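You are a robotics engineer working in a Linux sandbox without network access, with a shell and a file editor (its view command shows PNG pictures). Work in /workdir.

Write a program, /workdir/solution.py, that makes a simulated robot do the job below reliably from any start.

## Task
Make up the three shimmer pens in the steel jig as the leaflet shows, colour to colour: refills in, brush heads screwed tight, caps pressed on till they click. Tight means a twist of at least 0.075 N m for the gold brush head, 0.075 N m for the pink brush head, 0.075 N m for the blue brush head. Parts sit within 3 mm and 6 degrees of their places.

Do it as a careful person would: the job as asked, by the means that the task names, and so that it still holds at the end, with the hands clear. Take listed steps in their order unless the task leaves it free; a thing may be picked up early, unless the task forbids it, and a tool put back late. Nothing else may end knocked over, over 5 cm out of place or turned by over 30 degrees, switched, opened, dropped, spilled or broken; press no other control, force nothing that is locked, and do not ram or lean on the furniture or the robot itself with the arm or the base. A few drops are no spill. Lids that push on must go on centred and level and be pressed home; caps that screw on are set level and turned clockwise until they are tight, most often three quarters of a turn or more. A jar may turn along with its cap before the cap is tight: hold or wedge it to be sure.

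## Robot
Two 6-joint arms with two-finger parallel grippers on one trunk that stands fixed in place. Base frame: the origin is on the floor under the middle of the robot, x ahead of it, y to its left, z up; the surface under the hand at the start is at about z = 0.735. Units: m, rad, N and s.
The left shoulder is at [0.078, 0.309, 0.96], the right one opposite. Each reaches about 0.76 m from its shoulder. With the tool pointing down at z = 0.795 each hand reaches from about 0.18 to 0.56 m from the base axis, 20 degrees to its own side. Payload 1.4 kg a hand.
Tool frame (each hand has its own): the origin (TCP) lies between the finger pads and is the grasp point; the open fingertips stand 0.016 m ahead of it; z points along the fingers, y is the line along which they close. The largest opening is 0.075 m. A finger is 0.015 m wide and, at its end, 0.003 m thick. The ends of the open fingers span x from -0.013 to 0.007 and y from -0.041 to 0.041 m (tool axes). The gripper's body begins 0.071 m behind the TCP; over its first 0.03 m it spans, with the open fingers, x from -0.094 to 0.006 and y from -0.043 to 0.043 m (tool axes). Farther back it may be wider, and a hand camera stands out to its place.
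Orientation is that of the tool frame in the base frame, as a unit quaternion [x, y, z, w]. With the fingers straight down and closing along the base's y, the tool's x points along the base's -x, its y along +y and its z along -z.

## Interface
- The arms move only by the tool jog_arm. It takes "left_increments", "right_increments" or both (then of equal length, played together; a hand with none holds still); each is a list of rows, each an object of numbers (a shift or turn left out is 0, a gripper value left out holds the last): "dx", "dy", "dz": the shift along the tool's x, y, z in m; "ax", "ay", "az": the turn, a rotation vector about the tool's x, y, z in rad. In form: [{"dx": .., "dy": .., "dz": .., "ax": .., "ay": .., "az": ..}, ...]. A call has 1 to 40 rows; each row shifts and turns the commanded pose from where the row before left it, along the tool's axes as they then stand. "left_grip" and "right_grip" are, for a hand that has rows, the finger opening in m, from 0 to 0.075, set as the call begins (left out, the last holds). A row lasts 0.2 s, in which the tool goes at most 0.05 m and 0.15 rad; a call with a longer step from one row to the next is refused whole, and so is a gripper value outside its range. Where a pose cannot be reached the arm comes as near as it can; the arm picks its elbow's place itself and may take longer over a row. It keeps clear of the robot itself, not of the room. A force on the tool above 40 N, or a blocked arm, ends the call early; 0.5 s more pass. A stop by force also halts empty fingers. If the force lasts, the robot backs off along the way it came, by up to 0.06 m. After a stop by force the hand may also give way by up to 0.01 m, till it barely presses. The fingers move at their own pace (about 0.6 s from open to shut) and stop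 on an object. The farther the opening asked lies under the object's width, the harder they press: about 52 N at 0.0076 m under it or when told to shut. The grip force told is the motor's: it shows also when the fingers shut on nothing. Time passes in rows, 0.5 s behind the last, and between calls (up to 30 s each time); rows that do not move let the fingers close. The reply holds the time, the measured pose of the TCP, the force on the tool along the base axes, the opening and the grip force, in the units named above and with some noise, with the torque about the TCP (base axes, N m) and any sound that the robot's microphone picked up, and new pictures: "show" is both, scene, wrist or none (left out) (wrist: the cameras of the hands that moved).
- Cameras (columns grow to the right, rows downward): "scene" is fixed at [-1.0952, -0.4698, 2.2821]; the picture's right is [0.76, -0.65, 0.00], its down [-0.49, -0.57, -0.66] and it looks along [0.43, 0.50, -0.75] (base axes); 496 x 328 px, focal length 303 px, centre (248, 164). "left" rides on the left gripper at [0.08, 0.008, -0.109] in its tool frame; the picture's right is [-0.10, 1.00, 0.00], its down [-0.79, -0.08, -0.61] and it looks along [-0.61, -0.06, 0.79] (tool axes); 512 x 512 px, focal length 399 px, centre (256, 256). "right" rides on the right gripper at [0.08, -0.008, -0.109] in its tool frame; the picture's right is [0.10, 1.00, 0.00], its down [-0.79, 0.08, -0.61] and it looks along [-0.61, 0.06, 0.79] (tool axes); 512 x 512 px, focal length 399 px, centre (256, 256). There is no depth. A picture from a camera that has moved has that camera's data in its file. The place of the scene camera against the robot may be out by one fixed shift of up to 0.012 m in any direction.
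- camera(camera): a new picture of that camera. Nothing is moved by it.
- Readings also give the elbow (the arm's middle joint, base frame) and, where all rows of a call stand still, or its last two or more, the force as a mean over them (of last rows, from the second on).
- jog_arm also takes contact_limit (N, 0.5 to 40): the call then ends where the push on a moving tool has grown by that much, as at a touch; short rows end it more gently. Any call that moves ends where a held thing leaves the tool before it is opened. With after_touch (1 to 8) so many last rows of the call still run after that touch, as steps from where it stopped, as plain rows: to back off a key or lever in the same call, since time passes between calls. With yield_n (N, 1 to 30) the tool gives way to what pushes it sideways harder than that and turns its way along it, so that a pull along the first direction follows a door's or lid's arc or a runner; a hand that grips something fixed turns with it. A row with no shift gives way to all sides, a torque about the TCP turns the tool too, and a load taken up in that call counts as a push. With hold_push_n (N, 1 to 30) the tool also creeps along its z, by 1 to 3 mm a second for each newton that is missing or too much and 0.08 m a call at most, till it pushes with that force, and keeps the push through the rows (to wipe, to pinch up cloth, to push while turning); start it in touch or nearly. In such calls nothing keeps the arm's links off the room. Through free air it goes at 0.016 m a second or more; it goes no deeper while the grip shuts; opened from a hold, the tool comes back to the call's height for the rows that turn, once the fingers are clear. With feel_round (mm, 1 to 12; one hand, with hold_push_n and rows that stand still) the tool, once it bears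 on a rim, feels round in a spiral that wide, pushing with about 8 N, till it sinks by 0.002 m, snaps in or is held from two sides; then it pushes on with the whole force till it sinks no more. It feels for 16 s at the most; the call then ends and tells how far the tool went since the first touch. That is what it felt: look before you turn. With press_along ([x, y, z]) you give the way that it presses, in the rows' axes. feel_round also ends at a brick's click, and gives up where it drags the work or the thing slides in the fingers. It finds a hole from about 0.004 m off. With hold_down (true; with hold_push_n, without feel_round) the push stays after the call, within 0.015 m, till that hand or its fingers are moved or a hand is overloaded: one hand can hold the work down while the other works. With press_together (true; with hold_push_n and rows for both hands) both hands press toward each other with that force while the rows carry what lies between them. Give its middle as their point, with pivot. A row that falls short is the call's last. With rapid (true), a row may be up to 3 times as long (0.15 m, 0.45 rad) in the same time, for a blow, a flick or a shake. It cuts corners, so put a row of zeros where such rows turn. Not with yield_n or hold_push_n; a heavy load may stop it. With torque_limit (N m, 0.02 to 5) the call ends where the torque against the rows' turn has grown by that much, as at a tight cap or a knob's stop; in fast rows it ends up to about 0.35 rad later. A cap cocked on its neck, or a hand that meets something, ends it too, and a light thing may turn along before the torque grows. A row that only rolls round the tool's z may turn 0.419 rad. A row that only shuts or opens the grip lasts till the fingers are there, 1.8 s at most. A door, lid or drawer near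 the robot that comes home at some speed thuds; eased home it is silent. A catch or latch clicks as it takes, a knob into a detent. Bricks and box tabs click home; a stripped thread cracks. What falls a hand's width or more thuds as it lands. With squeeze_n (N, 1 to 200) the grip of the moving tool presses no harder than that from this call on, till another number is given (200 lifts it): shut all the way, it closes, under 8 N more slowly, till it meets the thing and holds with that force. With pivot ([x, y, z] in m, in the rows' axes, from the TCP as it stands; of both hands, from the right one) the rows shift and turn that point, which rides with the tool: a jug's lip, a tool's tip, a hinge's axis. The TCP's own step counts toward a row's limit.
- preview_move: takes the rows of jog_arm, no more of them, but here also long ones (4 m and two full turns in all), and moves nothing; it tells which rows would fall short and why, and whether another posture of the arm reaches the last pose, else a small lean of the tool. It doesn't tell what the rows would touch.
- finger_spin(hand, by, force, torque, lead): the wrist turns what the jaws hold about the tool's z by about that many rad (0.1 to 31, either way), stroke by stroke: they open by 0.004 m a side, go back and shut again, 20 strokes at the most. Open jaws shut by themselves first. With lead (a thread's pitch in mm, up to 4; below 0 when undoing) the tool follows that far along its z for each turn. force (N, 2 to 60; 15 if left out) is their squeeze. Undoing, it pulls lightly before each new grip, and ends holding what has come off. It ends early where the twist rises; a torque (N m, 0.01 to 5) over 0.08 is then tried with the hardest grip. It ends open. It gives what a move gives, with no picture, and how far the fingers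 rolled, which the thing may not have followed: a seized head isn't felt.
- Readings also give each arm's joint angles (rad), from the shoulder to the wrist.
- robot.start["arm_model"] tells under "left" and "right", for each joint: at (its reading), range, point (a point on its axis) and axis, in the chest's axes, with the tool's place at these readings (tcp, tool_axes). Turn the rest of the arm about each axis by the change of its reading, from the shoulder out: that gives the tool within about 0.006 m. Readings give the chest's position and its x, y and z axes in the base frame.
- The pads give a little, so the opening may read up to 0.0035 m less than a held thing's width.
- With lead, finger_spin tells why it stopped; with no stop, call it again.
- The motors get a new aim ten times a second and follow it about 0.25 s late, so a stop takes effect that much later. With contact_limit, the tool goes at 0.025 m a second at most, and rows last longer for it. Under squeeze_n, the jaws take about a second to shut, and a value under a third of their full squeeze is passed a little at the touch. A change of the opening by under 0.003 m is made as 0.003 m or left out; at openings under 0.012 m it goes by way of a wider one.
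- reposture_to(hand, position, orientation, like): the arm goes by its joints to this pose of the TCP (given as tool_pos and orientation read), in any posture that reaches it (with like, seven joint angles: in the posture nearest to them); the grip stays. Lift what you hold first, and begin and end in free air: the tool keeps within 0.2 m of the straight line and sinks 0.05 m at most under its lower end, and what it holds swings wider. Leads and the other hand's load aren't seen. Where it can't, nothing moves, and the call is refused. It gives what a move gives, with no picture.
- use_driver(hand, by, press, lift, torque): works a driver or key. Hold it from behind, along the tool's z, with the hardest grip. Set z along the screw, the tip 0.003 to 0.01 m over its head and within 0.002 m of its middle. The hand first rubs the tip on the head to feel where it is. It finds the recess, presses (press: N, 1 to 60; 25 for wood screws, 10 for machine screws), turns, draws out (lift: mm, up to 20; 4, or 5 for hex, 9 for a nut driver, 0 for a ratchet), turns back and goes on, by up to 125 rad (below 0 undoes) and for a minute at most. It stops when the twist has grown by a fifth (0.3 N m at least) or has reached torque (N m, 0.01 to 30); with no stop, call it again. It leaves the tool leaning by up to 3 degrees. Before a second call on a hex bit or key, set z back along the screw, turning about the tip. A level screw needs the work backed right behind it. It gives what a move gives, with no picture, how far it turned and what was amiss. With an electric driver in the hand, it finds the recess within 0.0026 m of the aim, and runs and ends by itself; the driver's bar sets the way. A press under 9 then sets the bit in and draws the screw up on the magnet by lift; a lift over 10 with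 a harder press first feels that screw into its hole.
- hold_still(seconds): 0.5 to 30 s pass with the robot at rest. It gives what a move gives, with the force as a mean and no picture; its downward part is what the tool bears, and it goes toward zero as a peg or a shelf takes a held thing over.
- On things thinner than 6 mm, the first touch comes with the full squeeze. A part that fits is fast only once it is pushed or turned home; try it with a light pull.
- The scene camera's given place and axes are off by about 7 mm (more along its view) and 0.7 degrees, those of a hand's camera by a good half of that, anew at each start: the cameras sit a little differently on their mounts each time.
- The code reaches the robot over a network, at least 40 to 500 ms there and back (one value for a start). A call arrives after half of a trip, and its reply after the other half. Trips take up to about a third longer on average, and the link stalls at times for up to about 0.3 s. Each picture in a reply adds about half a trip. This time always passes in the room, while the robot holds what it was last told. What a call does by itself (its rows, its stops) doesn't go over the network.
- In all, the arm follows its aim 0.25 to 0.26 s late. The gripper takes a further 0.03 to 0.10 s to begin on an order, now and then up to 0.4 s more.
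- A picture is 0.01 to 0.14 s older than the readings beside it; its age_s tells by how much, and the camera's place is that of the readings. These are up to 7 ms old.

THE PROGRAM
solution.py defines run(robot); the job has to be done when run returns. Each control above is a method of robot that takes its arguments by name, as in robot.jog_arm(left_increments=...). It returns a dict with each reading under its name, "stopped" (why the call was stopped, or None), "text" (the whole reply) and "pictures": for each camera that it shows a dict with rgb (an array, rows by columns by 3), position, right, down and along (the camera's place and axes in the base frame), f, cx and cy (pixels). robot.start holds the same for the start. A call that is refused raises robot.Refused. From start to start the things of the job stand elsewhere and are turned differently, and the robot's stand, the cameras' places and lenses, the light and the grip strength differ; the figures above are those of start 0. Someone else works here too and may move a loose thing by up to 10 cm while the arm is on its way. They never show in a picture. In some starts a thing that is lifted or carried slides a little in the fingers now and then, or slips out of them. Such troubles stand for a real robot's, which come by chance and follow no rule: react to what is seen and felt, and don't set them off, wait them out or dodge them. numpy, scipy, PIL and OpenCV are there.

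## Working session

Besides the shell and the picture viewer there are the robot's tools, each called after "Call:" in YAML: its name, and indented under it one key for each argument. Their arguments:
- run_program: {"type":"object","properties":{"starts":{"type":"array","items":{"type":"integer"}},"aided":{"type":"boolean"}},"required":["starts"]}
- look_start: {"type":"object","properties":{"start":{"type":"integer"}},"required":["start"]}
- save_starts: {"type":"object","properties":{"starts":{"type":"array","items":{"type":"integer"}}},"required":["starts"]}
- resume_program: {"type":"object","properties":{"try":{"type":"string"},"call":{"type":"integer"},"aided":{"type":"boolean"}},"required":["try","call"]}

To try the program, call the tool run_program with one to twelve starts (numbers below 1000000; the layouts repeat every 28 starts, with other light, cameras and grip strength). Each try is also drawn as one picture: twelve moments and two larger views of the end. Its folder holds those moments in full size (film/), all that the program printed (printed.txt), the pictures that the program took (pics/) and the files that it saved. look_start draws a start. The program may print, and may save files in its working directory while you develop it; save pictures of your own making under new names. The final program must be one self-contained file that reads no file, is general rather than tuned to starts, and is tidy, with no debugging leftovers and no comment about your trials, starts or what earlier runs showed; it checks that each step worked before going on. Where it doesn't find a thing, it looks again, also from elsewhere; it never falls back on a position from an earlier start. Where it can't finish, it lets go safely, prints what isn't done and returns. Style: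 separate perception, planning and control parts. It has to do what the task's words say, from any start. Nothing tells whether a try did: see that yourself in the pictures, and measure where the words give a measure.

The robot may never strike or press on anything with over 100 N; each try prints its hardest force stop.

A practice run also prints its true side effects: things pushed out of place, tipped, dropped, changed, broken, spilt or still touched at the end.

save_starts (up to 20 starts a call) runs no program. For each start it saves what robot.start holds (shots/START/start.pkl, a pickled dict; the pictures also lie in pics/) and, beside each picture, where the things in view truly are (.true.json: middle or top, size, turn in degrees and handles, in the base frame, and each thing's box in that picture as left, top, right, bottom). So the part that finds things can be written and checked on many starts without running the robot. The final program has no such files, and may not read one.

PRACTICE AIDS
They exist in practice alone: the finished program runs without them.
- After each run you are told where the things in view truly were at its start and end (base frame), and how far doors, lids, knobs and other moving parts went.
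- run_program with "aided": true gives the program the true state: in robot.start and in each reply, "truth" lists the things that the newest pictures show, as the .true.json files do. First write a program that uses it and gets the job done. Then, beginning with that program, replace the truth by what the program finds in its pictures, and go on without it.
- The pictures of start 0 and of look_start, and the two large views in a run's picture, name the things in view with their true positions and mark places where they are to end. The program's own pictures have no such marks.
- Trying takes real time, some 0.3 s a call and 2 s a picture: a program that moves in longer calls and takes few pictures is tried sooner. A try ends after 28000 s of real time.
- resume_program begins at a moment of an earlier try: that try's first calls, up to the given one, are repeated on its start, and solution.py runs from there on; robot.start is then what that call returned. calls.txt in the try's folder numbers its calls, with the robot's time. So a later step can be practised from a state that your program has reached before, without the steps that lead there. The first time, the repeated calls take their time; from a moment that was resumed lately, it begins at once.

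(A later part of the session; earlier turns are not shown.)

```bash
cd /workdir; cat dev/src/07_control.py dev/src/02_things.py
```

```text
# ======================================================================================
# Control
# ======================================================================================

class Trouble(Exception):
    """A step did not work."""


def jog_row(A, B):
    return dict(zip(("dx", "dy", "dz", "ax", "ay", "az"), map(float, to_twist(inv(A) @ B))))


class Arm:
    """One arm, steered by its joints: each is a soft spring with friction, so its aim has to
    lead it by a lag that depends on its load and on the way it goes."""
    FRICTION = np.array([0.006, -0.002, 0.008, 0.010, 0.0106, 0.011])
    FRICTION_BY_LEVER = np.array([0.0, 0.063, 0.022, 0.066, 0.073, 0.0])
    SAG = np.array([0.0, 0.0034, -0.0054, 0.001, 0.0, 0.0])
    SAG_BY_LEVER = np.array([0.0, 0.018, -0.017, 0.052, 0.176, 0.0])
    SLIDING = np.array([0.5, 1.0, 1.0, 1.0, 1.0, 1.0])
    GAP_WEIGHT = np.array([1.0, 1.0, 0.6, 0.02, 0.02, 0.02])
    KICK = np.array([2.0, 1.5, 1.35, 1.3, 1.45, 1.25])
    KICK_SCATTER = np.array([0.002, 0.0007, 0.0008, 0.0008, 0.0005, 0.0005])

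    def __init__(self, rig, side):
        start = rig.robot.start
        self.rig, self.side = rig, side
        self.chain = Chain(start["arm_model"][side], np.round(start["chest position"], 2))
        self.calibration = Calibration(self.chain)
        self.aim = self.chain.rest.copy()
        self.kick = np.zeros((3, 6))
        self.tints = []
        self.load = None
        self.read(start)
        self.mount = inv(self.chain.forward(self.q)) @ picture_pose(start["pictures"][side])

    def read(self, reply):
        """Join the coarse joint readings and the fine tool reading."""
        q = np.array(reply[self.side + "_joint angles"])[JOINTS]
        tool = pose(reply[self.side + "_tool_pos"], Rotation.from_quat(reply[self.side + "_orientation"]).as_matrix())
        weight = np.r_[[12.0] * 3, [1.0] * 3]
        jacobian = self.chain.jacobian(q) * weight[:, None]
        self.q = q + np.linalg.solve(jacobian.T @ jacobian + np.eye(6),
                                     jacobian.T @ (pose_gap(self.chain.forward(q), tool) * weight))
        self.opening = reply[self.side + "_gripper_width"]
        self.torque = np.array(reply[self.side + "_ft_torque"])

    @property
    def tool(self):
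        return self.calibration.tool(self.q, self.aim - self.q)

    @property
    def holding(self):
        return self.load is not None and self.opening > self.load.kind.radius

    def stands_as(self, view):
        """Take the tool to be where its own camera's newest view has been placed."""
        self.calibration.pin(self.q, self.aim - self.q, view.camera @ inv(self.mount))

    def sag_and_friction(self, q):
        """The lead at which the joints rest easy, and how much more makes them slide."""
        lever = self.chain.jacobian(q, Calibration.HAND_MIDDLE)[2]
        return self.SAG + self.SAG_BY_LEVER * lever, self.FRICTION + self.FRICTION_BY_LEVER * np.abs(lever)

    def easy_aim(self, q):
        return q + self.sag_and_friction(q)[0]

    def push_lead(self, q, point, force):
        """The lead that makes a point of the tool push down so hard."""
        return -force * self.chain.jacobian(q, point)[2] / STIFFNESS

    def send(self, aims, opening=None, rests=0, **options):
        """Lead the joints' aim through a list of angles."""
        rows = []
        for last, aim in zip([self.aim] + aims, aims):
            gap = pose_gap(self.chain.forward(last), self.chain.forward(aim))
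            count = int(max(np.linalg.norm(gap[:3]) / 0.035, np.linalg.norm(gap[3:]) / 0.11,
                            np.abs(aim - last).max() / 0.11)) + 1
            poses = [self.chain.forward(q) for q in np.linspace(last, aim, count + 1)]
            rows += [jog_row(A, B) for A, B in zip(poses, poses[1:])]
        rows += [{"dx": 0.0}] * rests
        if opening is not None:
            options[self.side + "_grip"] = float(opening)
        for first in range(0, len(rows), 40):
            stopped = self.rig.call("jog_arm", **{self.side + "_increments": rows[first:first + 40]}, **options)
            if stopped:
                self.take_aim()
                raise Trouble(f"the {self.side} arm was {stopped}")
        self.aim = ([self.aim] + aims)[-1].copy()
        if self.load and not self.holding:
            raise Trouble(f"the {self.load} left the fingers")

    def take_aim(self):
        """Set the aim outright to where the arm stands; rows alone let it drift."""
        aim = np.clip(self.easy_aim(self.q), *self.chain.limits.T)
        tool = self.chain.forward(aim)
        if not self.rig.call("reposture_to", hand=self.side, position=tool[:3, 3].tolist(),
                             orientation=Rotation.from_matrix(tool[:3, :3]).as_quat().tolist(),
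                             like=np.insert(aim, 2, 0.0).tolist()):
            self.aim = aim

    def relax(self):
        self.send([self.easy_aim(self.q)])

    def drive(self, path, opening=None, point=None, force=0.0):
        """Run through joint readings in one go, a point of the tool pushing down so hard."""
        def aim_at(q, way):
            sag, friction = self.sag_and_friction(q)
            return q + sag + way * friction * self.SLIDING + (self.push_lead(q, point, force) if force else 0.0)

        self.kick *= 0.5
        ways = np.clip(np.diff([self.q] + path, axis=0) / 0.004, -1, 1)
        self.send([aim_at(self.q, ways[0])] + [aim_at(q, way) for q, way in zip(path, ways)], opening)

    def follow(self, path, opening=None):
        self.drive(path, opening)
        self.relax()

    def slide(self, tool, step=0.006):
        """Take the tool straight to a pose, so far in each row."""
        path = line(self, self.tool, tool, step)
        if path is None:
            raise Trouble(f"the {self.side} arm cannot go straight there")
        self.follow(path)

    def grip(self, opening, squeeze=20.0):
        self.send([], opening, rests=3, squeeze_n=float(squeeze))

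    def nudge(self, gap, point, within):
        """Close a small gap at a point of the tool. A steady lead would make a joint stick and
        then jump, so each gets a short kick, whose strength is learnt from what the last ones did."""
        effect = self.chain.jacobian(self.q, point) * self.GAP_WEIGHT[:, None]
        step = fewest_turns(effect, gap * self.GAP_WEIGHT, self.KICK_SCATTER, within / 2)
        sag, friction = self.sag_and_friction(self.q)
        way, before, joints = np.sign(step).astype(int), self.q, np.arange(6)
        strength = self.KICK * friction + self.kick[way, joints] + 2.0 * np.minimum(np.abs(step), 0.012)
        self.send([before + sag + way * strength, before + sag])
        short = way * (step - (self.q - before))
        self.kick[way, joints] += np.clip(1.3 * short, -0.3 * friction, 0.2 * friction)

    def settle(self, tool, point=(0, 0, 0), within=0.001, tries=6):
        """Bring a point of the tool to its place, as far as the readings tell."""
        for _ in range(tries):
            gap = pose_gap(self.tool @ pose(point), tool @ pose(point))
            miss = np.linalg.norm(gap * self.GAP_WEIGHT)
            if miss < within:
                break
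            if miss > 0.005:
                self.slide(tool, 0.003)
            else:
                self.nudge(gap, point, within)

    def dipping(self, point, depth):
        """The shift of a point of the tool that sinks so deep by the shoulder alone."""
        way = self.chain.jacobian(self.q, point)[:3, 1]
        return way * depth / -way[2]

    def dip(self, point, depth):
        """Lower a point of the tool by the shoulder alone: the other joints stick, so its way is known."""
        turn = np.eye(6)[1] * depth / -self.chain.jacobian(self.q, point)[2, 1]
        sag, friction = self.sag_and_friction(self.q)
        start = self.q + sag + np.sign(turn) * friction
        self.send([start + turn * share for share in (0.2, 0.6, 1.0, 1.2)])
        self.relax()


class Rig:
    """The robot with both arms, their cameras and its microphone."""

    def __init__(self, robot):
        self.robot = robot
        self.arms = [Arm(self, "left"), Arm(self, "right")]
        self.left, self.right = self.arms
        self.clicks = 0

    def other(self, arm):
        return self.right if arm is self.left else self.left

    def call(self, name, **arguments):
        """Make a move; gives why it was refused or stopped, or None."""
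        try:
            reply = getattr(self.robot, name)(**arguments)
        except self.robot.Refused as refusal:
            trace('REFUSED', name, refusal)  # DEV
            return f"refused: {refusal}"
        self.reply = reply  # DEV
        for arm in self.arms:
            arm.read(reply)
        self.clicks += any(sound in str(reply.get("heard")) for sound in ("snap", "click"))
        return reply["stopped"]

    def picture(self, arm):
        return self.robot.camera(camera=arm.side)["pictures"][arm.side]

    def look(self, arm):
        """A new view from a hand. Where it shows the grid, the arm's model learns from it."""
        view = View(self.picture(arm), arm.tool @ arm.mount)
        tint = np.median(arm.tints, axis=0) if arm.tints else np.ones(3)
        view.rgb /= tint
        found = locate_on_grid(view)
        if found:
            camera, doubt, colour = found
            seen = arm.calibration.learn(arm.q, arm.aim - arm.q, camera @ inv(arm.mount), doubt)
            if seen is not None:
                view.camera, view.doubt = seen @ arm.mount, doubt
                if len(arm.tints) < 7:
                    arm.tints.append(tint * colour / MAT_RGB)
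                    view.rgb *= tint / np.median(arm.tints, axis=0)
        view.hands = [solid for each in self.arms for solid in hand_solids(each.tool, each.opening)]
        logview(view, arm)  # DEV
        return view
# ======================================================================================
# What the things and the hands look like
# ======================================================================================

COLOURS = ("gold", "pink", "blue")
GRID_PITCH = 0.02
DESK_Z = 0.735
MAT_Z = 0.741
JIG_HEIGHT = 0.03
JIG_HALF = (0.032, 0.095)
SOCKET_PITCH = 0.06
SOCKET_DEPTH = 0.0225
TAG_CORNERS = np.array([(-0.0323, 0.0155, 0), (-0.0173, 0.0155, 0), (-0.0173, -0.0155, 0), (-0.0323, -0.0155, 0)])
SOCKET_CORNERS = np.array([0.0125 * heading(-k * 60 * DEG) for k in range(6)])


@dataclass(eq=False)
class Kind:
    """One kind of part. 'body' paint is the pen's own colour."""
    name: str
    length: float
    radius: float
    profile: list
    sides: int = 32

    def __post_init__(self):
        self.pieces = [lathe(rings, paint, self.sides if i == 0 else 32)
                       for i, (paint, rings) in enumerate(self.profile)]
        self.heights = np.arange(0.001, self.length, 0.002)
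        rings = np.array([ring for _, rings in self.profile for ring in rings])
        self.radii = np.interp(self.heights, rings[:, 0], rings[:, 1])
        ends = [rings[-1][0] for _, rings in self.profile]
        self.paints = np.array([self.profile[i][0] for i in np.searchsorted(ends, self.heights)])


BARREL = Kind("barrel", 0.085, 0.009, [
    ("body", [(0.0, 0.0104), (0.077, 0.0104)]),
    ("body", [(0.077, 0.0073), (0.085, 0.0072)])], sides=6)
REFILL = Kind("refill", 0.085, 0.0048, [
    ("body", [(0.0, 0.0048), (0.073, 0.0048)]),
    ("white", [(0.073, 0.0048), (0.085, 0.0048)])])
HEAD = Kind("brush head", 0.0575, 0.011, [
    ("body", [(0.0, 0.0104), (0.002, 0.0109), (0.0205, 0.0109), (0.022, 0.0099)]),
    ("body", [(0.022, 0.0077), (0.030, 0.0077), (0.0345, 0.006), (0.038, 0.0038)]),
    ("metal", [(0.038, 0.0028), (0.043, 0.0028)]),
    ("white", [(0.043, 0.0027), (0.048, 0.003), (0.0575, 0.0004)])])
NOSE_DOWN = 16 * DEG
CAP = Kind("cap", 0.043, 0.0105, [
    ("body", [(0.0, 0.0105), (0.002, 0.0105)]),
    ("metal", [(0.002, 0.0107), (0.006, 0.0107)]),
    ("body", [(0.006, 0.0105), (0.041, 0.0105), (0.043, 0.009)])])


@dataclass
class Fitting:
    """How a kind of part joins a pen, in heights of its lower end over the socket's floor.

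    It has to be lined up at each of the mouths, given with their tolerances; it may be let go from
    'release' down, comes to 'rest', and is at 'home' once screwed or pressed. Then the pen looks like 'pen'.
    """
    mouths: tuple
    release: float
    rest: float
    home: float
    pen: Kind


def pen_kind(*layers):
    """A barrel's body with more pieces on it, each lot raised by so much."""
    profile = BARREL.profile[:1] + [(paint, [(z + height, r) for z, r in rings])
                                    for pieces, height in layers for paint, rings in pieces]
    return Kind("pen", profile[-1][1][-1][0], BARREL.radius, profile, sides=6)


FITTINGS = {
    BARREL: Fitting(((SOCKET_DEPTH, 0.0006),), 0.004, 0.0, 0.0, pen_kind((BARREL.profile[1:], 0.0))),
    REFILL: Fitting(((0.085, 0.0004),), 0.025, 0.012, 0.012,
                    pen_kind((BARREL.profile[1:], 0.0), (REFILL.profile[1:], 0.012))),
    HEAD: Fitting(((0.097, 0.0012), (0.085, 0.0005)), 0.0826, 0.081, 0.077, pen_kind((HEAD.profile, 0.077))),
    CAP: Fitting(((0.1345, 0.002), (0.111, 0.001)), 0.104, 0.1, 0.099,
                 pen_kind((HEAD.profile[:1], 0.077), (CAP.profile, 0.099)))}

JIG_BLOCK = box((-JIG_HALF[0], JIG_HALF[0]), (-JIG_HALF[1], JIG_HALF[1]), (-JIG_HEIGHT, 0.0))

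STAND = box((-0.019, 0.019), (-0.03, 0.03), (0.0, 0.022))
BACKDROP = box((0.0, 0.3), (-1.0, 1.0), (0.0, 0.28))

OPEN = 0.075

# Hand, in the tool frame. A finger's y is measured outward from its pad.
FINGER_PIECES = [
    [(0.0065, y, z) for y, z in ((0, 0.016), (0.003, 0.016), (0, -0.014), (0.0076, -0.014))]
    + [(x, y, z) for x, z, t in ((-0.004, 0.016, 0.003), (-0.031, -0.014, 0.0076)) for y in (0, t)],
    [(x, y, z) for z, back, t in ((-0.014, -0.031, 0.0076), (-0.034, -0.05, 0.016))
     for x in (0.0065, back) for y in (0, t)],
    [(x, y, z) for z, back, t in ((-0.034, -0.05, 0.016), (-0.052, -0.094, 0.024),
                                  (-0.07, -0.094, 0.024))
     for x in (0.0065, back) for y in (0, t)]]
FINGERS = {sign: [Piece(np.array(points) * (1, sign, 1)) for points in FINGER_PIECES]
           for sign in (-1, 1)}
HAND_BODY = [box((-0.094, 0.0065), (-0.05, 0.05), (-0.095, -0.062)),
             box((-0.08, -0.01), (-0.033, 0.033), (-0.2, -0.095)),
             box((-0.01, 0.07), (-0.014, 0.014), (-0.128, -0.114)),
             box((0.062, 0.11), (-0.027, 0.027), (-0.14, -0.095))]
# Edges of a finger that its own camera sees against the background, each from end to end.
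FINGER_EDGES = np.array([
    [(0.00616, 0.02455, -0.05366), (0.00616, 0.00738, -0.01263)],
    [(0.00591, 0.00760, -0.01258), (0.00602, 0.00240, 0.01639)],
    [(0.00555, 0.00260, 0.01569), (0.00554, 0.00000, 0.01415)],
    [(-0.00341, 0.00004, 0.01629), (-0.01717, 0.00004, 0.00115)],
    [(-0.01716, 0.00001, 0.00115), (-0.04053, 0.00160, -0.02469)]])


def hand_solids(tool, opening):
    """The hand's convex pieces, each with its pose."""
    solids = [(piece, tool) for piece in HAND_BODY]
    for sign, pieces in FINGERS.items():
        solids += [(piece, tool @ pose(sign * opening / 2 * Y)) for piece in pieces]
    return solids


@dataclass(eq=False)
class Part:
    kind: Kind
    colour: str
    pose: np.ndarray = None

    def __str__(self):
        return f"{self.colour} {self.kind.name}"

    @property
    def axis(self):
        return self.pose[:3, 2]

    def at(self, height):
        return self.pose[:3, 3] + height * self.axis

    @property
    def middle(self):
        return self.at(self.kind.length / 2)

    @property
    def upright(self):
        return self.axis[2] > 0.8

    @property
    def bottom(self):
        """The height of its lowest point."""
        return (self.balls() @ (0, 0, 1, -1)).min()

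    def moved(self, by):
        return Part(self.kind, self.colour, by @ self.pose)

    def square_to(self, direction):
        """Turn the part about its axis, by the least angle that has a flat face this way."""
        spin = wrap(azimuth(direction @ self.pose[:3, :3]) - np.pi / 2, 2 * np.pi / self.kind.sides)
        self.pose = self.pose @ pose(rotation=rot(spin * Z))

    def solids(self):
        return [(piece, self.pose) for piece in self.kind.pieces]

    def rests(self):
        """How a part that is laid down so may come to rest: a head can sink on its nose."""
        if self.kind is not HEAD:
            return [self]
        edge = self.at(0.021) - HEAD.radius * Z
        return [self, Part(HEAD, self.colour, turned(self.pose, NOSE_DOWN * unit(np.cross(Z, self.axis)), edge))]

    def balls(self):
        """The part as a row of balls: x, y, z, radius."""
        heights, radii = self.kind.heights[1::2], self.kind.radii[1::2]
        inset = np.clip(heights, radii * 0.6, self.kind.length - radii * 0.6)
        return np.c_[self.pose[:3, 3] + inset[:, None] * self.axis, radii]


@dataclass
class Jig:
    """Its frame lies in the middle of its top; each colour's socket is so far along its y."""
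    pose: np.ndarray
    sockets: dict

    def socket(self, colour):
        """The frame of a socket's floor."""
        return self.pose @ pose(self.sockets[colour] * Y - SOCKET_DEPTH * Z)

    def solids(self):
        return [(JIG_BLOCK, self.pose)]


@dataclass
class Mat:
    """The cutting mat from corner to corner."""
    low: np.ndarray
    high: np.ndarray

    def floor(self, places, margin=0.0):
        """The height of the mat or the desk at these places."""
        xy = np.asarray(places)[..., :2]
        return np.where(((xy > self.low - margin) & (xy < self.high + margin)).all(axis=-1), MAT_Z, DESK_Z)
```

```bash
cd /workdir; cat dev/src/05_planning.py
```

```text
# ======================================================================================
# Planning
# ======================================================================================

def along_edges(piece, spacing):
    """Points spaced along the edges of a piece with few corners."""
    on_plane = np.abs(piece.points @ piece.planes[:, :3].T + piece.planes[:, 3]) < 1e-5
    points = []
    for i, j in itertools.combinations(range(len(piece.points)), 2):
        if (on_plane[i] & on_plane[j]).sum() >= 2:
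            a, b = piece.points[[i, j]]
            points.append(np.linspace(a, b, int(np.linalg.norm(b - a) / spacing) + 2))
    return np.unique(np.vstack(points).round(5), axis=0)


BODY_POINTS = np.vstack([along_edges(piece, 0.015) for piece in HAND_BODY])
FINGER_POINTS = np.vstack([along_edges(piece, 0.008) for piece in FINGERS[1]])


def hand_points(opening):
    finger = FINGER_POINTS + opening / 2 * Y
    return np.vstack([BODY_POINTS, finger, finger * (1, -1, 1)])


def arm_balls(arm, q):
    """An arm's forearm and wrist as a row of balls."""
    tool, joints, _ = arm.chain.frames(q)
    joints = apply(arm.calibration.tool(q) @ inv(tool), joints)
    middles = np.vstack([np.linspace(joints[2], joints[3], 6), joints[4], joints[5]])
    return np.c_[middles, np.full(len(middles), 0.045)]


class Space:
    """What an arm has to keep clear of; others are (arm, joint readings, opening), and parts
    that lie loose may 'give' way so far."""
    ARM_MARGIN = 0.022

    def __init__(self, mat, parts, solids, others=(), give=0.0):
        self.mat, self.solids = mat, solids
        balls = [np.zeros((0, 4))] + [part.balls() - (0, 0, 0, 0.0 if part.upright else give) for part in parts]
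        for arm, q, opening in others:
            points = apply(arm.calibration.tool(q), hand_points(opening)[::2])
            balls.append(np.vstack([np.c_[points, np.zeros(len(points))], arm_balls(arm, q)])
                         + (0, 0, 0, self.ARM_MARGIN))
        self.balls = np.vstack(balls)

    def hand_gap(self, tool, opening):
        """The least distance between a hand and anything; its fingertips may come near the floor."""
        own = hand_points(opening)
        points = apply(tool, own)
        gaps = [(points[:, 2] - self.mat.floor(points, 0.003) + 0.008 * ramp(own[:, 2], -0.03, 0.0)).min()]
        gaps += [piece.distance(apply(inv(where), points)).min() for piece, where in self.solids]
        local = apply(inv(tool), self.balls[:, :3])
        near = np.linalg.norm(local + 0.08 * Z, axis=1) < 0.25
        if near.any():
            gaps += [(piece.distance(local[near] - where[:3, 3]) - self.balls[near, 3]).min()
                     for piece, where in hand_solids(np.eye(4), opening)]
        return min(gaps)

    def balls_gap(self, balls, floor=True):
        middles, radii = balls[:, :3], balls[:, 3]
        gaps = [(middles[:, 2] - radii - self.mat.floor(middles, 0.01)).min() if floor else 1.0]
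        gaps += [(piece.distance(apply(inv(where), middles)) - radii).min() for piece, where in self.solids]
        if len(self.balls):
            gaps.append((cdist(middles, self.balls[:, :3]) - radii[:, None] - self.balls[:, 3]).min())
        return min(gaps)

    def gap(self, arm, q, opening, load=None):
        """The same for a whole arm with its load, a part placed in the tool frame."""
        tool, balls = arm.calibration.tool(q), arm_balls(arm, q)
        if load:
            balls = np.vstack([balls, load.moved(tool).balls()])
        return min(self.hand_gap(tool, opening), self.balls_gap(balls))


def reach(arm, tool, room=0.04):
    """Joint readings for a tool pose with some room left to move, or None."""
    if np.linalg.norm(apply(tool, arm.chain.wrist_in_tool) - arm.chain.points[1]) > 0.6:
        return None
    q = arm.calibration.joints(tool)
    return q if q is not None and arm.chain.room(q) > room else None


def line(arm, start, end, step):
    """Joint readings along a straight way of the tool, or None."""
    gap = pose_gap(start, end)
    count = int((np.linalg.norm(gap[:3]) + 0.15 * np.linalg.norm(gap[3:])) / step) + 1
    path = [reach(arm, blend(start, end, (k + 1) / count), 0.0) for k in range(count)]
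    return None if any(q is None for q in path) else path


def route(arm, start, goal, space, opening, load=None):
    """The shortest of some ways through the joints' space that keeps clear, or None."""
    def between(a, b):
        return np.linspace(a, b, int(np.abs(b - a).max() / 0.04) + 2)[1:]

    def risen(q):
        tool = arm.calibration.tool(q)
        inward = unit((arm.chain.points[0] - tool[:3, 3]) * (1, 1, 0))
        shifts = [0.04 * Z, -0.05 * tool[:3, 2], 0.09 * Z + 0.02 * inward, 0.14 * Z + 0.07 * inward]
        found = [reach(arm, shifted(tool, shift), 0.0) for shift in shifts]
        return [[q]] + [[q, above] for above in found if above is not None]

    @functools.cache
    def least_gap(a, b):
        return min(space.gap(arm, q, opening, load) for q in between(np.array(a), np.array(b)))

    high = np.r_[(start[0] + goal[0]) / 2, 0.1, 1.5, 1.0, arm.chain.rest[4], 0.0]
    ends = [min(0.02, space.gap(arm, q, opening, load)) for q in (start, goal)]
    ways = [(first, middle, last[::-1]) for first in risen(start) for last in risen(goal) for middle in ([], [high])]
    ways.sort(key=lambda way: np.abs(np.diff(sum(way, []), axis=0)).max(axis=1).sum())
    for wanted in (0.016, 0.008):
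        for first, middle, last in ways:
            stops = first + middle + last
            needs = np.full(len(stops) - 1, wanted)
            needs[0] = min(needs[0], ends[0] - 0.001) if len(first) > 1 or len(stops) == 2 else wanted
            needs[-1] = min(needs[-1], ends[1] - 0.001) if len(last) > 1 or len(stops) == 2 else needs[-1]
            if all(least_gap(tuple(a), tuple(b)) >= need for a, b, need in zip(stops, stops[1:], needs)):
                return stops[1:]
    return None


def fewest_turns(effect, gap, scatter, within):
    """Joint turns that close a gap, by as few joints as pays: each one that moves adds its scatter."""
    levers = np.linalg.norm(effect, axis=0)

    def trial(joints):
        turns = np.zeros(6)
        turns[joints] = np.linalg.lstsq(effect[:, joints], gap, rcond=None)[0]
        left = np.linalg.norm(gap - effect @ turns)
        return np.hypot(left, np.linalg.norm((levers * (scatter + 0.35 * np.abs(turns)))[joints])), left, joints, turns

    cost, left, joints, turns = np.inf, np.inf, [], None
    while len(joints) < 6 and left > within:
        more = min((trial(joints + [joint]) for joint in range(6) if joint not in joints), key=lambda t: t[0])
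        if more[0] > cost:
            break
        cost, left, joints, turns = more
    return turns


# ---- views ----

def viewing_pose(arm, target, bearing, slope, distance, row):
    """The tool pose whose camera looks along a bearing, so steeply down, and has the target so far
    above its picture's middle (an angle)."""
    axes = tool_axes(bearing, 52 * DEG + row - slope) @ arm.mount[:3, :3]
    return pose(target - distance * (axes @ rot(row * X) @ Z), axes) @ inv(arm.mount)


def hidden_share(eye, balls, hiding):
    """How much of the two sides of an upright row of balls lies behind some solids."""
    side = unit(np.cross(Z, balls[:, :3] - eye)) * balls[:, 3:]
    points = np.vstack([balls[:, :3] + side, balls[:, :3] - side])
    hidden = np.zeros(len(points), bool)
    for piece, where in hiding:
        hidden |= piece.hides(apply(inv(where), eye), apply(inv(where), points), 0.001)
    return hidden.mean()


def plan_view(arm, balls, space, bearings, slope, distance, hiding=()):
    """Joint readings, with a clear way to them, from which the camera best sees a row of balls; or None.

    'bearings' pairs each way of looking with what it costs, reckoned in degrees off the wish.
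    """
    choices = [(cost + abs(tip) + 70 * scale + abs(row - 15), bearing, slope + tip * DEG, distance * scale, row * DEG)
               for (bearing, cost), tip, scale, row
               in itertools.product(bearings, (0, -10, 10, -18, 20), (1.0, 1.12, 1.25, 1.4, 1.6), (15, 22, 8))]
    best = np.inf, None
    for cost, *choice in sorted(choices):
        if cost >= best[0]:
            break
        tool = viewing_pose(arm, balls[:, :3].mean(axis=0), *choice)
        q = reach(arm, tool)
        if q is not None and space.gap(arm, q, OPEN) > 0.016:
            cost += 200 * hidden_share((tool @ arm.mount)[:3, 3], balls, hiding)
            if cost < best[0] - 3 and route(arm, arm.q, q, space, OPEN):
                best = cost, q
    return best[1]


def about(bearing):
    return [(bearing + turn * DEG, abs(turn)) for turn in (0, 15, -15, 30, -30, 50, -50)]


def across(bearing):
    """Ways of looking that cross a first one."""
    return [(bearing + turn * DEG, abs(abs(turn) - 90) ** 2 / 60) for turn in range(-150, 151, 12) if abs(turn) >= 30]


# ---- grips ----

@dataclass
class Style:
    """How a kind of part is held: so high up it, so far ahead of the TCP at least, coming in so wide open."""
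    height: float
    depth: float
    opening: float


STYLES = {BARREL: Style(0.066, 0.002, 0.036), REFILL: Style(0.070, 0.009, 0.026),
          HEAD: Style(0.012, 0.008, 0.04), CAP: Style(0.024, 0.006, 0.04)}
APPROACH = 0.035
OVERHEAD = 0.018
ROOMY, TIGHT = 0.018, 0.009


@dataclass
class Hold:
    """A way to take a part: the tool's pose, and the part as it will then sit in the tool frame."""
    tool: np.ndarray
    opening: float
    load: Part
    cost: float = 0.0

    @property
    def lean(self):
        """The tool's lean once the part is held upright."""
        return np.arctan2(-self.load.axis[0], -self.load.axis[2])

    @property
    def lift(self):
        return 0.04 if self.load.moved(self.tool).upright else 0.025


def grasp_pose(point, bearing, lean, depth):
    return pose(point, tool_axes(bearing, lean)) @ pose(-depth * Z)


def grip_height(kind, lean):
    """How high up a part to take it, so that with the hand leaning so its camera shows what is under it."""
    return min(STYLES[kind].height, 0.0655 / (np.sin(lean) + 0.123 * np.cos(lean)) - 0.012)


def release_height(load):
    """From how high over the socket's floor a held part may be let go: fingers do not fit into a barrel."""
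    lowest = BARREL.length + 0.02 - (STYLES[REFILL].depth * Z - load.at(0)) @ load.axis
    return max(FITTINGS[load.kind].release, lowest if load.kind is REFILL else 0.0)


def spins(kind):
    return np.arange(0, 360, 60 if kind is BARREL else 10) * DEG


def holds(part, mat, spare, rough=False):
    """The ways to take a part, the fingers coming in with so much to spare if it lies.

    Rough ones, askew or by its ends, only serve to lay it elsewhere.
    """
    style = STYLES[part.kind]
    if abs(part.axis[2]) > 0.8:
        for bearing, lean in itertools.product(azimuth(part.pose[:3, 0]) + spins(part.kind), range(10, 66, 5)):
            point = part.at(grip_height(part.kind, lean * DEG)) if part.axis[2] > 0 else part.middle
            tool = grasp_pose(point, bearing, lean * DEG, style.depth)
            load = part.moved(inv(tool))
            load.pose = turned(load.pose, swing(load.axis, load.axis * (1, 0, 1)), style.depth * Z)
            yield Hold(tool, style.opening, load, lean * DEG)
        return
    heights, turns, skews, leans = [grip_height(part.kind, 65 * DEG)], (0,), (0,), range(-36, 9, 4)
    if rough:
        heights = {HEAD: [0.012], CAP: [CAP.length / 2]}.get(part.kind, [0.04, 0.015, 0.068])
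        turns = (0, 90, 180, 270) if part.kind is CAP else (0, 180)
        skews, leans = range(-60, 61, 12), range(-36, 53, 4)
    for height, turn, skew, lean in itertools.product(heights, turns, np.array(skews) * DEG, np.array(leans) * DEG):
        width = part.kind.length if turn % 180 else 2 * part.kind.radius
        opening = (width + 0.014 * abs(np.sin(skew))) / np.cos(skew) + spare
        point, bearing = part.at(height), azimuth(part.axis) + turn * DEG
        tips = apply(grasp_pose(point, bearing + skew, lean, 0), hand_points(opening)[len(BODY_POINTS):])
        lack = 0.28 * part.kind.radius - (tips[:, 2] - mat.floor(tips, 0.002)).min()
        depth = max(style.depth, lack / np.cos(lean))
        if depth < 0.0148 and opening < OPEN + 0.003:
            load = part.moved(inv(grasp_pose(point, bearing, lean, depth)))
            cost = 5 * abs(skew) + 0.5 * bool(turn % 180) + rough * abs(lean - 10 * DEG) + 20 * abs(height - heights[0])
            yield Hold(grasp_pose(point, bearing + skew, lean, depth), min(opening, OPEN), load, cost)


def strain(arm, space, tools, opening):
    """From 0 up: how near these tool poses take the hand to things and the joints to their ends."""
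    readings = []
    for tool in tools:
        readings.append(reach(arm, tool, 0.05))
        if readings[-1] is None:
            return np.inf
    gap = min(space.hand_gap(tool, opening) for tool in tools)
    if gap < 0.005:
        return np.inf
    room = min(arm.chain.room(q) for q in readings)
    yaw = abs(readings[0][4] - arm.chain.rest[4])
    return 120 * max(0.014 - gap, 0) + 6 * max(0.22 - room, 0) + 0.5 * yaw


def taking_strain(arm, space, hold):
    tools = [hold.tool, hold.tool @ pose(-APPROACH * Z), shifted(hold.tool, hold.lift * Z)]
    return hold.cost + strain(arm, space, tools, hold.opening)


def plan_placing(arm, space, load, socket):
    """The least strain of joining a held part to the pen in a socket, and the part's axes for it."""
    fitting, options = FITTINGS[load.kind], []
    lowest = max(fitting.rest, release_height(load) - 0.008)
    for spin in spins(load.kind):
        tool = socket @ pose(lowest * Z, rot(spin * Z)) @ inv(load.pose)
        if tool[:3, 2] @ unit((socket[:3, 3] - arm.chain.points[0]) * (1, 1, 0)) > -0.05:
            above = shifted(tool, (fitting.mouths[0][0] + OVERHEAD - lowest) * Z)
            options.append((strain(arm, space, [tool, above, tool @ pose(-APPROACH * Z)], STYLES[load.kind].opening),
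                            socket[:3, :3] @ rot(spin * Z)))
    return min(options, key=lambda option: option[0], default=(np.inf, None))


class Fetching:
    """Plans how one arm gets a part in a grip that can seat it."""

    def __init__(self, arm, part, socket, space, pen_space, spare):
        self.arm, self.part, self.socket, self.spare = arm, part, socket, spare
        self.space, self.pen_space = space, pen_space
        self.placing = {}

    def direct(self, part):
        """The least strain of taking and seating a part that is so placed, and the hold for it."""
        best = np.inf, None
        for hold in holds(part, self.space.mat, self.spare):
            if 8 * DEG < hold.lean < 79 * DEG:
                key = round(hold.lean / (2 * DEG))
                taking = taking_strain(self.arm, self.space, hold) if self.placing.get(key, 0) < np.inf else np.inf
                if taking < best[0]:
                    if key not in self.placing:
                        self.placing[key] = (plan_placing(self.arm, self.pen_space, hold.load, self.socket)[0]
                                             + 2.5 * max(hold.lean - 60 * DEG, 0))
                    best = min(best, (taking + self.placing[key], hold), key=lambda option: option[0])
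        return best

    def relay(self):
        """A hold, and a tool pose that lays the part where it can be taken directly; or None."""
        options = [(taking_strain(self.arm, self.space, hold), hold)
                   for hold in holds(self.part, self.space.mat, self.spare, rough=True)]
        options = [(cost, hold) for cost, hold in options
                   if cost < np.inf and self.space.balls_gap(hold.load.moved(hold.tool).balls(), False) > -0.004]
        for _, hold in sorted(options, key=lambda option: option[0])[:40:5]:
            tool = self.laying(hold.load, hold.opening)
            if tool is not None:
                return hold, tool
        return None

    def laying(self, load, opening, anyhow=False):
        """The tool pose that best lays a held part on the mat for taking it directly, or else 'anyhow'; or None."""
        mat, foot = self.space.mat, self.arm.chain.points[0]
        places = np.array(list(itertools.product(*map(np.arange, mat.low + 0.022, mat.high - 0.03, (0.02, 0.02)))))
        places = np.c_[places, np.full(len(places), MAT_Z + load.kind.radius)]
        spare = np.array([self.space.balls_gap(np.r_[place, 0.0][None], False) for place in places])
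        distance = np.linalg.norm((places - foot)[:, :2], axis=1)
        order = np.argsort(distance + 0.1 * np.linalg.norm(places - self.part.middle, axis=1) - np.minimum(spare, 0.07))
        lean = 20 * DEG if abs(load.axis[1]) > 0.7 else -wrap(np.arctan2(load.axis[2], load.axis[0]) + 0.2, np.pi) + 0.2
        found, others = [], []
        for place in [places[i] for i in order if spare[i] > 0.03 and distance[i] < 0.48][:40]:
            for turn in range(-100, 101, 25):
                tool = pose(rotation=tool_axes(azimuth(place - foot) + turn * DEG, np.clip(lean, -32 * DEG, 52 * DEG)))
                tool = shifted(tool, place - apply(tool, load.middle))
                tool = shifted(tool, (MAT_Z + 0.0005 - load.moved(tool).bottom) * Z)
                laid = load.moved(tool)
                if self.space.balls_gap(laid.balls(), False) > 0.018 and mat.floor(laid.balls(), -0.014).min() == MAT_Z:
                    cost = strain(self.arm, self.space, [tool, tool @ pose(-APPROACH * Z)], opening)
                    others += [(cost, tool)] if anyhow and cost < np.inf else []
                    for rest in laid.rests():
                        cost += self.direct(rest)[0] if cost < np.inf else 0
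                    found += [(cost, tool)] if cost < np.inf else []
            if len(found) >= 6:
                break
        return min(found or others, key=lambda option: option[0], default=(None, None))[1]


# ---- working on a part that sits on its pen ----

@dataclass
class Working:
    """Fingers round an upright part, leaning so far, coming from a first bearing and turning to a last."""
    lean: float
    first: float
    last: float
    DEPTH = 0.007
    OPENING = 0.035

    def tool(self, point, share=0.0):
        return grasp_pose(point, self.first + share * (self.last - self.first), self.lean, self.DEPTH)


def plan_strokes(arm, space, point):
    """The cost and the way of the longest easy clockwise stroke about an upright axis."""
    bearings = azimuth(point - arm.chain.points[0]) + np.arange(60, -61, -7.5) * DEG
    best = np.inf, None
    for lean in np.arange(22, 55, 4) * DEG:
        tools = [grasp_pose(point, bearing, lean, Working.DEPTH) for bearing in bearings]
        easy = [strain(arm, space, [tool, tool @ pose(-APPROACH * Z)], Working.OPENING) < 1.6 for tool in tools]
        for good, run in itertools.groupby(range(len(easy)), easy.__getitem__):
            first, *_, last = 2 * list(run)
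            sweep = bearings[first] - bearings[last]
            if good and sweep > 25 * DEG and 1.5 * lean - sweep < best[0]:
                best = 1.5 * lean - sweep, Working(lean, bearings[first], bearings[last])
    return best


def plan_press(arm, space, point):
    """The cost and the way of a push straight down; the less the hand leans, the less its wrist gives."""
    best = np.inf, None
    for lean, turn in itertools.product(np.arange(12, 45, 3) * DEG, (0, 15, -15, 30, -30)):
        bearing = azimuth(point - arm.chain.points[0]) + turn * DEG
        tool = grasp_pose(point, bearing, lean, Working.DEPTH)
        cost = 6 * lean + strain(arm, space, [tool, tool @ pose(-APPROACH * Z)], Working.OPENING)
        if cost < best[0]:
            best = cost, Working(lean, bearing, bearing)
    return best
```

```bash
cd /workdir; cat dev/src/04_perception.py | head -330
```

```text
# ======================================================================================
# Perception
# ======================================================================================

MAT_RGB = np.array([104.0, 125.0, 106.0])


def sample(image, uv):
    """Bilinear values at picture points; a pixel's middle is at +0.5."""
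    flat = np.asarray(uv, np.float32).reshape(-1, 2) - 0.5
    padded = np.vstack([flat, np.zeros((-len(flat) % 512, 2), np.float32)]).reshape(-1, 512, 2)
    values = cv2.remap(image, padded[..., 0], padded[..., 1], cv2.INTER_LINEAR,
                       borderMode=cv2.BORDER_REPLICATE)
    return values.reshape((-1,) + image.shape[2:])[:len(flat)].reshape(uv.shape[:-1] + image.shape[2:])


def ramp(value, low, high):
    return np.clip((value - low) / (high - low), 0, 1)


def paint_likeness(rgb, paint):
    """From 0 to 1: how much white-balanced colours look like a paint."""
    r, g, b = np.moveaxis(rgb, -1, 0)
    top = rgb.max(axis=-1) + 6
    if paint == "blue":
        like = ramp((b - r) / top, -0.12, 0.08) * ramp((b - g) / top, -0.04, 0.08)
    elif paint == "pink":
        like = ramp((r - g) / top, 0.14, 0.28) * ramp((b - g) / top, -0.17, -0.08)
    elif paint == "gold":
        like = ramp((g - b) / top, 0.33, 0.4) * ramp((r - g) / top, -0.02, 0.08)
    elif paint == "mat":
        like = ramp((g - r) / top, 0.05, 0.1) * ramp((g - b) / top, 0.04, 0.09)
    elif paint == "dark":
        return ramp(top, 105, 70)
    elif paint == "black":
        return ramp(top, 91, 66)
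    else:
        like = ramp(np.abs((b - r) / top + 0.1), 0.23, 0.15) * ramp((r - g) / top, -0.08, -0.02) * ramp(top, 60, 95)
    return like * ramp(top, 22, 40)


def rim_likeness(rgb, paint):
    """The same at a part's outline, where the gloss takes much of the gold away."""
    like = paint_likeness(rgb, paint)
    if paint != "gold":
        return like
    r, g, b = np.moveaxis(rgb, -1, 0) / (rgb.max(axis=-1) + 6)
    return 0.4 * like + 0.6 * ramp(g - b, 0.15, 0.27) * ramp(r - g, -0.06, 0.03) * ramp(rgb.max(axis=-1), 16, 34)


def picture_pose(picture):
    axes = np.column_stack([picture["right"], picture["down"], picture["along"]])
    return pose(picture["position"], Rotation.from_matrix(axes).as_matrix())


class View:
    """One hand picture with the camera's true pose in the world."""

    def __init__(self, picture, camera):
        self.rgb = picture["rgb"].astype(np.float32)
        self.focal = picture["f"]
        self.centre = np.array([picture["cx"], picture["cy"]])
        self.size = np.array(self.rgb.shape[1::-1])
        self.camera = camera
        self.hands = []
        self.doubt = np.inf
        self._maps = {}

    @property
    def eye(self):
        return self.camera[:3, 3]

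    @property
    def on_grid(self):
        return self.doubt < np.inf

    def move(self, shift):
        self.camera = shifted(self.camera, shift)
        self.hands = [(piece, shifted(where, shift)) for piece, where in self.hands]

    def project(self, points):
        local = (points - self.eye) @ self.camera[:3, :3]
        return local[..., :2] / np.maximum(local[..., 2:], 1e-3) * self.focal + self.centre

    def own_rays(self, uv):
        return np.c_[(uv - self.centre) / self.focal, np.ones(len(uv))]

    def on_plane(self, uv, z):
        rays = self.own_rays(uv) @ self.camera[:3, :3].T
        return self.eye + rays * ((z - self.eye[2]) / np.minimum(rays[:, 2:], -1e-6))

    def within(self, uv, margin=2):
        return ((uv > margin) & (uv < self.size - margin)).all(axis=-1)

    def paint_map(self, paint):
        if paint not in self._maps:
            like = paint_likeness(cv2.GaussianBlur(self.rgb, (0, 0), 0.7), paint)
            self._maps[paint] = like.astype(np.float32)
        return self._maps[paint]

    def open_map(self):
        """1 where no hand is in the way."""
        if "open" not in self._maps:
            mask = np.ones(self.size[::-1], np.uint8)
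            for piece, where in self.hands:
                points = apply(where, piece.points)
                if ((points - self.eye) @ self.camera[:3, 2]).min() > 0.01:
                    cv2.fillConvexPoly(mask, cv2.convexHull(self.project(points).astype(np.int32)), 0)
            mask[[0, -1]] = mask[:, [0, -1]] = 0
            self._maps["open"] = cv2.erode(mask, np.ones((5, 5), np.uint8)).astype(np.float32)
        return self._maps["open"]


# ---- the camera's pose from the mat's grid ----

def grid_ridges(rgb):
    """Points on thin bright lines over green, their normals, and the green beside them."""
    grey = cv2.GaussianBlur(rgb.mean(axis=2), (0, 0), 1.1)
    gx, gy = cv2.Sobel(grey, -1, 1, 0, ksize=1) / 2, cv2.Sobel(grey, -1, 0, 1, ksize=1) / 2
    xx, yy = cv2.Sobel(grey, -1, 2, 0, ksize=1), cv2.Sobel(grey, -1, 0, 2, ksize=1)
    xy = cv2.Sobel(gx, -1, 0, 1, ksize=1) / 2
    root = np.hypot(xx - yy, 2 * xy)
    across, along = (xx + yy - root) / 2, (xx + yy + root) / 2
    ridge = (across < -1.0) & (np.abs(along) < -0.5 * across)
    ridge[:4] = ridge[-4:] = ridge[:, :4] = ridge[:, -4:] = False
    v, u = np.nonzero(ridge)
    if len(u) < 100:
        return None
    angle = np.arctan2(*[cv2.GaussianBlur(c * ridge, (0, 0), 2.2)[v, u] for c in (-2 * xy, yy - xx)]) / 2
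    normal = np.c_[np.cos(angle), np.sin(angle)]
    offset = normal * (-(gx[v, u] * normal[:, 0] + gy[v, u] * normal[:, 1]) / across[v, u])[:, None]
    uv = np.c_[u, v] + 0.5 + offset
    smooth = cv2.GaussianBlur(rgb, (0, 0), 0.9)
    sides = sample(smooth, np.array([uv + 3.5 * normal, uv - 3.5 * normal]))
    r, g, b = np.moveaxis(sides, -1, 0)
    level = sides.mean(axis=2)
    keep = (((g > 1.05 * r + 2) & (g > 0.85 * b) & (g > 30)).all(axis=0) & (np.abs(offset) <= 0.55).all(axis=1)
            & (np.abs(level[0] - level[1]) < 0.8 * (grey[v, u] - level.mean(axis=0)) + 2))
    uv, normal, green = uv[keep], normal[keep], sides.mean(axis=0)[keep]
    if len(uv) < 100:
        return None
    i, j = cKDTree(uv).query_pairs(16, output_type="ndarray").T
    alike = np.abs((normal[i] * normal[j]).sum(axis=1)) > 0.93
    i, j = np.r_[i[alike], j[alike]], np.r_[j[alike], i[alike]]
    dx, dy = (uv[j] - uv[i]).T
    for width in (2.2, 0.9):
        inside = np.abs(dx * normal[i, 0] + dy * normal[i, 1]) < width
        n, sx, sy, xx, yy, xy = [np.bincount(i, inside * term, len(uv))
                                 for term in (1.0, dx, dy, dx * dx, dy * dy, dx * dy)]
        xx, yy, xy = xx - sx * sx / (n + 1), yy - sy * sy / (n + 1), xy - sx * sy / (n + 1)
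        angle = np.arctan2(2 * xy, xx - yy) / 2
        normal = np.c_[-np.sin(angle), np.cos(angle)]
    long = xx + yy > 300
    return uv[long], normal[long], green[long]


def weighted_step(jacobian, residual, weight, damping):
    weighted = (jacobian * weight[:, None]).T
    information = weighted @ jacobian + damping
    return -np.linalg.solve(information, weighted @ residual), information


def locate_on_grid(view):
    """The camera pose nearest to the view's own that fits the grid, how sure it is (m), and the
    mat's colour; or None."""
    found = grid_ridges(view.rgb)
    if found is None or len(found[0]) < 200:
        return None
    uv, normal, green = found
    rays = view.own_rays(uv)
    planes = unit(np.cross(rays, np.c_[-normal[:, 1], normal[:, 0], np.zeros(len(uv))]))
    R, eye = view.camera[:3, :3], view.eye.copy()
    for scale in (0.2, 0.12, 0.08, 0.05, 0.03, 0.02, 0.015, 0.015):
        world = planes @ R.T
        runs = (np.abs(world[:, 1]) < np.abs(world[:, 0])).astype(int)
        miss = world[np.arange(len(runs)), runs]
        step, _ = weighted_step(np.cross(world, np.eye(3)[runs]), miss,
                                (1 + (miss / scale) ** 2) ** -2, 0.03 * np.eye(3))
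        R = rot(step) @ R
    keep = (np.abs(miss) < 0.05) & (rays @ R[2] < -0.15)
    rays, runs, green = rays[keep], runs[keep], green[keep]
    if np.bincount(runs, minlength=2).min() < 40:
        return None
    crossed, index, lines = 1 - runs, np.arange(len(runs)), np.eye(3)[runs]
    world = unit(rays @ R.T)
    slope, weight = world[index, crossed] / -world[:, 2], world[:, 2] ** 4
    heights = eye[2] - MAT_Z + np.arange(-0.025, 0.025, 0.0007)
    waves = np.array([np.exp(2j * np.pi / GRID_PITCH * np.outer(heights, slope[own])) @ weight[own]
                      / weight[own].sum() for own in (crossed == 0, crossed == 1)])
    best = np.abs(waves).sum(axis=0).argmax()
    eye = np.r_[-np.angle(waves[:, best]) * GRID_PITCH / (2 * np.pi), heights[best] + MAT_Z]
    for scale in (4, 3, 2, 1.5, 1, 0.7, 0.5, 0.4, 0.4, 0.4):
        world = rays @ R.T
        to_line = world * ((MAT_Z - eye[2]) / world[:, 2:])
        to_line[index, crossed] -= wrap((eye + to_line)[index, crossed], GRID_PITCH)
        plane = np.cross(to_line, lines)
        per_pixel = np.linalg.norm((plane @ R)[:, :2], axis=1) / view.focal
        miss = (plane * world).sum(axis=1) / per_pixel
        jacobian = np.c_[np.cross(world, lines), np.cross(world, plane)] / per_pixel[:, None]
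        step, information = weighted_step(jacobian, miss, (1 + (miss / scale) ** 2) ** -2, 10 * np.eye(6))
        eye, R = eye + step[:3], rot(step[3:]) @ R
    fits = np.abs(miss) < 0.7
    if min(fits[runs == 0].mean(), fits[runs == 1].mean()) < 0.75:
        return None
    eye[:2] = view.eye[:2] + wrap(eye[:2] - view.eye[:2], GRID_PITCH)
    doubt = np.sqrt(np.trace(np.linalg.inv(information)[:3, :3]))
    return pose(eye, R), doubt, np.median(green[fits], axis=0)


# ---- fitting outlines to edges ----

def find_edges(view, uv, normals, paints, reach, leeway):
    """How far along each outward normal the edge of its paint lies, and whether one was found.

    A strong edge of another colour counts for a little, and one beyond a point's leeway for less.
    Over a long reach, those edges are preferred that one shift of the whole outline would meet.
    """
    steps = np.arange(-reach - 2.5, reach + 2.6, 0.5)
    line = uv[:, None] + steps[:, None] * normals[:, None]
    profile = np.mean([sample(view.rgb, line + k * normals[:, None, ::-1] * (-1, 1)) for k in range(-2, 3)], axis=0)
    change = profile[:, 2:] - profile[:, :-2]
    grey = change.mean(axis=2, keepdims=True)
    strength = np.sqrt(grey[..., 0] ** 2 + 1.5 * ((change - grey) ** 2).sum(axis=2))
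    like = np.zeros(profile.shape[:2])
    for paint in set(paints):
        like[paints == paint] = rim_likeness(profile[paints == paint], paint)
    middle, offsets, rows = strength[:, 4:-4], steps[5:-5], np.arange(len(uv))[:, None]
    fitting = np.maximum(like[:, 1:-9], like[:, :-10]) - 0.85 * np.minimum(like[:, 9:-1], like[:, 10:])
    anyhow = 0.33 * ~np.isin(paints, ("dark", "black"))[:, None]
    peak = (middle >= strength[:, 3:-5]) & (middle >= strength[:, 5:-3])
    score = peak * np.sqrt(middle) * (anyhow + (1 - anyhow) * np.maximum(fitting, 0))
    likely = np.exp(-0.5 * (offsets / leeway[:, None]) ** 2)
    expected, width = 0.0, reach
    if reach > 3:
        shifts = np.array(list(itertools.product(np.arange(-reach, reach + 0.1), repeat=2)))
        shifts = shifts[np.linalg.norm(shifts, axis=1) <= reach]
        votes = cv2.GaussianBlur(ramp(score, 0.6, 2.0) * likely, (9, 1), 2.2)
        votes = votes[rows, np.round(2 * (normals @ shifts.T + reach)).astype(int)]
        expected, width = normals @ shifts[votes.sum(axis=0).argmax(), :, None], 1.5 + reach / 5
    score = score * likely * np.exp(-0.5 * ((offsets - expected) / width) ** 2)
    best, around = score.argmax(axis=1)[:, None], np.arange(-2, 3)
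    mass = np.maximum(strength[rows, best + 4 + around] - 0.5 * middle[rows, best], 0)
    return offsets[best[:, 0]] + 0.5 * (mass @ around) / (mass.sum(axis=1) + 1e-6), score.max(axis=1) > 0.9


def along_segments(view, starts, ends, spacing):
    """Points spaced evenly in the picture along a chain of segments, with their normals."""
    span = view.project(ends) - view.project(starts)
    lengths = np.linalg.norm(span, axis=1)
    edges = np.r_[0, np.cumsum(lengths)]
    marks = np.arange(spacing / 2, min(edges[-1], 4000), spacing)
    i = np.searchsorted(edges, marks) - 1
    share = ((marks - edges[i]) / lengths[i])[:, None]
    return starts[i] + share * (ends[i] - starts[i]), unit(span[i] @ [[0, -1], [1, 0]])


def unhidden(view, points, blockers):
    """Which points the view shows; blockers are (piece, pose, margin)."""
    seen = view.within(view.project(points), 6)
    for piece, where, grow in blockers:
        if seen.any():
            local = inv(where)
            seen[seen] = ~piece.hides(apply(local, view.eye), apply(local, points[seen]), grow)
    return seen


def outline(view, piece, where, blockers):
    """Points on a piece's outline that the view can see, with their outward normals."""
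    points = apply(where, piece.points)
    hull = points[cv2.convexHull(view.project(points).astype(np.float32), returnPoints=False)[:, 0]]
    points, normals = along_segments(view, hull, np.roll(hull, -1, axis=0), 2.5)
    seen = unhidden(view, points, [b for b in blockers if b[0] is not piece or b[1] is not where])
    return points[seen], normals[seen]


@dataclass
class Fit:
    pose: np.ndarray
    count: int = 0
    asked: int = 0

    @property
    def support(self):
        """The share of the visible outline that lies on edges."""
        return self.count / max(self.asked, 1)

    def unless(self, other):
        """This fit, unless another is clearly better."""
        return other if other.count > 1.15 * self.count else self


def fit_pose(marks, views, start, spread, pivot, reaches, zoom=1e-5):
    """Move a thing from 'start' till its marks lie on edges in the views.

    marks(view, pose) lists (points, normals, paint). 'spread' says how far the thing may shift and
    turn about the pivot, along and about the world's axes, as six figures or a covariance. In each
    view it may look bolder by a little and larger by a share of 'zoom', which then tells no distance.
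    """
    spread = np.asarray(spread, float)
    spread = block_diag(spread if spread.ndim == 2 else np.diag(spread ** 2), np.diag(np.tile([0.12, zoom], len(views)) ** 2))
    prior, state, where = np.linalg.inv(spread), np.zeros(len(spread)), start
    for reach in reaches:
        rows, gaps, asked = [], [], 0
        for view, own, (bold, size) in zip(views, np.eye(len(views)), state[6:].reshape(-1, 2)):
            points, normals, paints = map(np.concatenate, zip(*[(points, normals, np.full(len(points), paint))
                                                                for points, normals, paint in marks(view, where)]))
            asked += len(points)
            if not len(points):
                continue
            uv = view.project(points)
            swell = np.c_[np.ones(len(uv)), (normals * (uv - view.project(pivot + state[:3]))).sum(axis=1)]
            local = (points - view.eye) @ view.camera[:3, :3]
            pull = np.c_[normals, -(normals * local[:, :2]).sum(axis=1) / local[:, 2]]
            pull = (pull * view.focal / local[:, 2:]) @ view.camera[:3, :3].T
            effect = np.c_[pull, np.cross(points - pivot - state[:3], pull), np.kron(own, swell)]
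            leeway = np.hypot(1.5, 2.5 * np.sqrt((effect @ spread * effect).sum(axis=1)))
            gap, found = find_edges(view, uv + normals * (swell @ (bold, size))[:, None], normals, paints, reach, leeway)
            rows.append(effect[found])
            gaps.append(gap[found])
        if sum(map(len, gaps)) < 8:
            return Fit(start, 0, asked)
        rows, gaps, step = np.vstack(rows), np.concatenate(gaps), np.zeros(len(state))
        for scale in (reach, reach / 2, max(reach / 4, 0.5), max(reach / 6, 0.5)):
            weighted = rows.T * (1 + ((gaps - rows @ step) / scale) ** 2) ** -2 / 0.8 ** 2
            step = np.linalg.solve(weighted @ rows + prior, weighted @ gaps - prior @ state)
        state = state + step
        where = shifted(turned(start, state[3:6], pivot), state[:3])
    return Fit(where, int((np.abs(gaps - rows @ step) < 1.0).sum()), asked)
```

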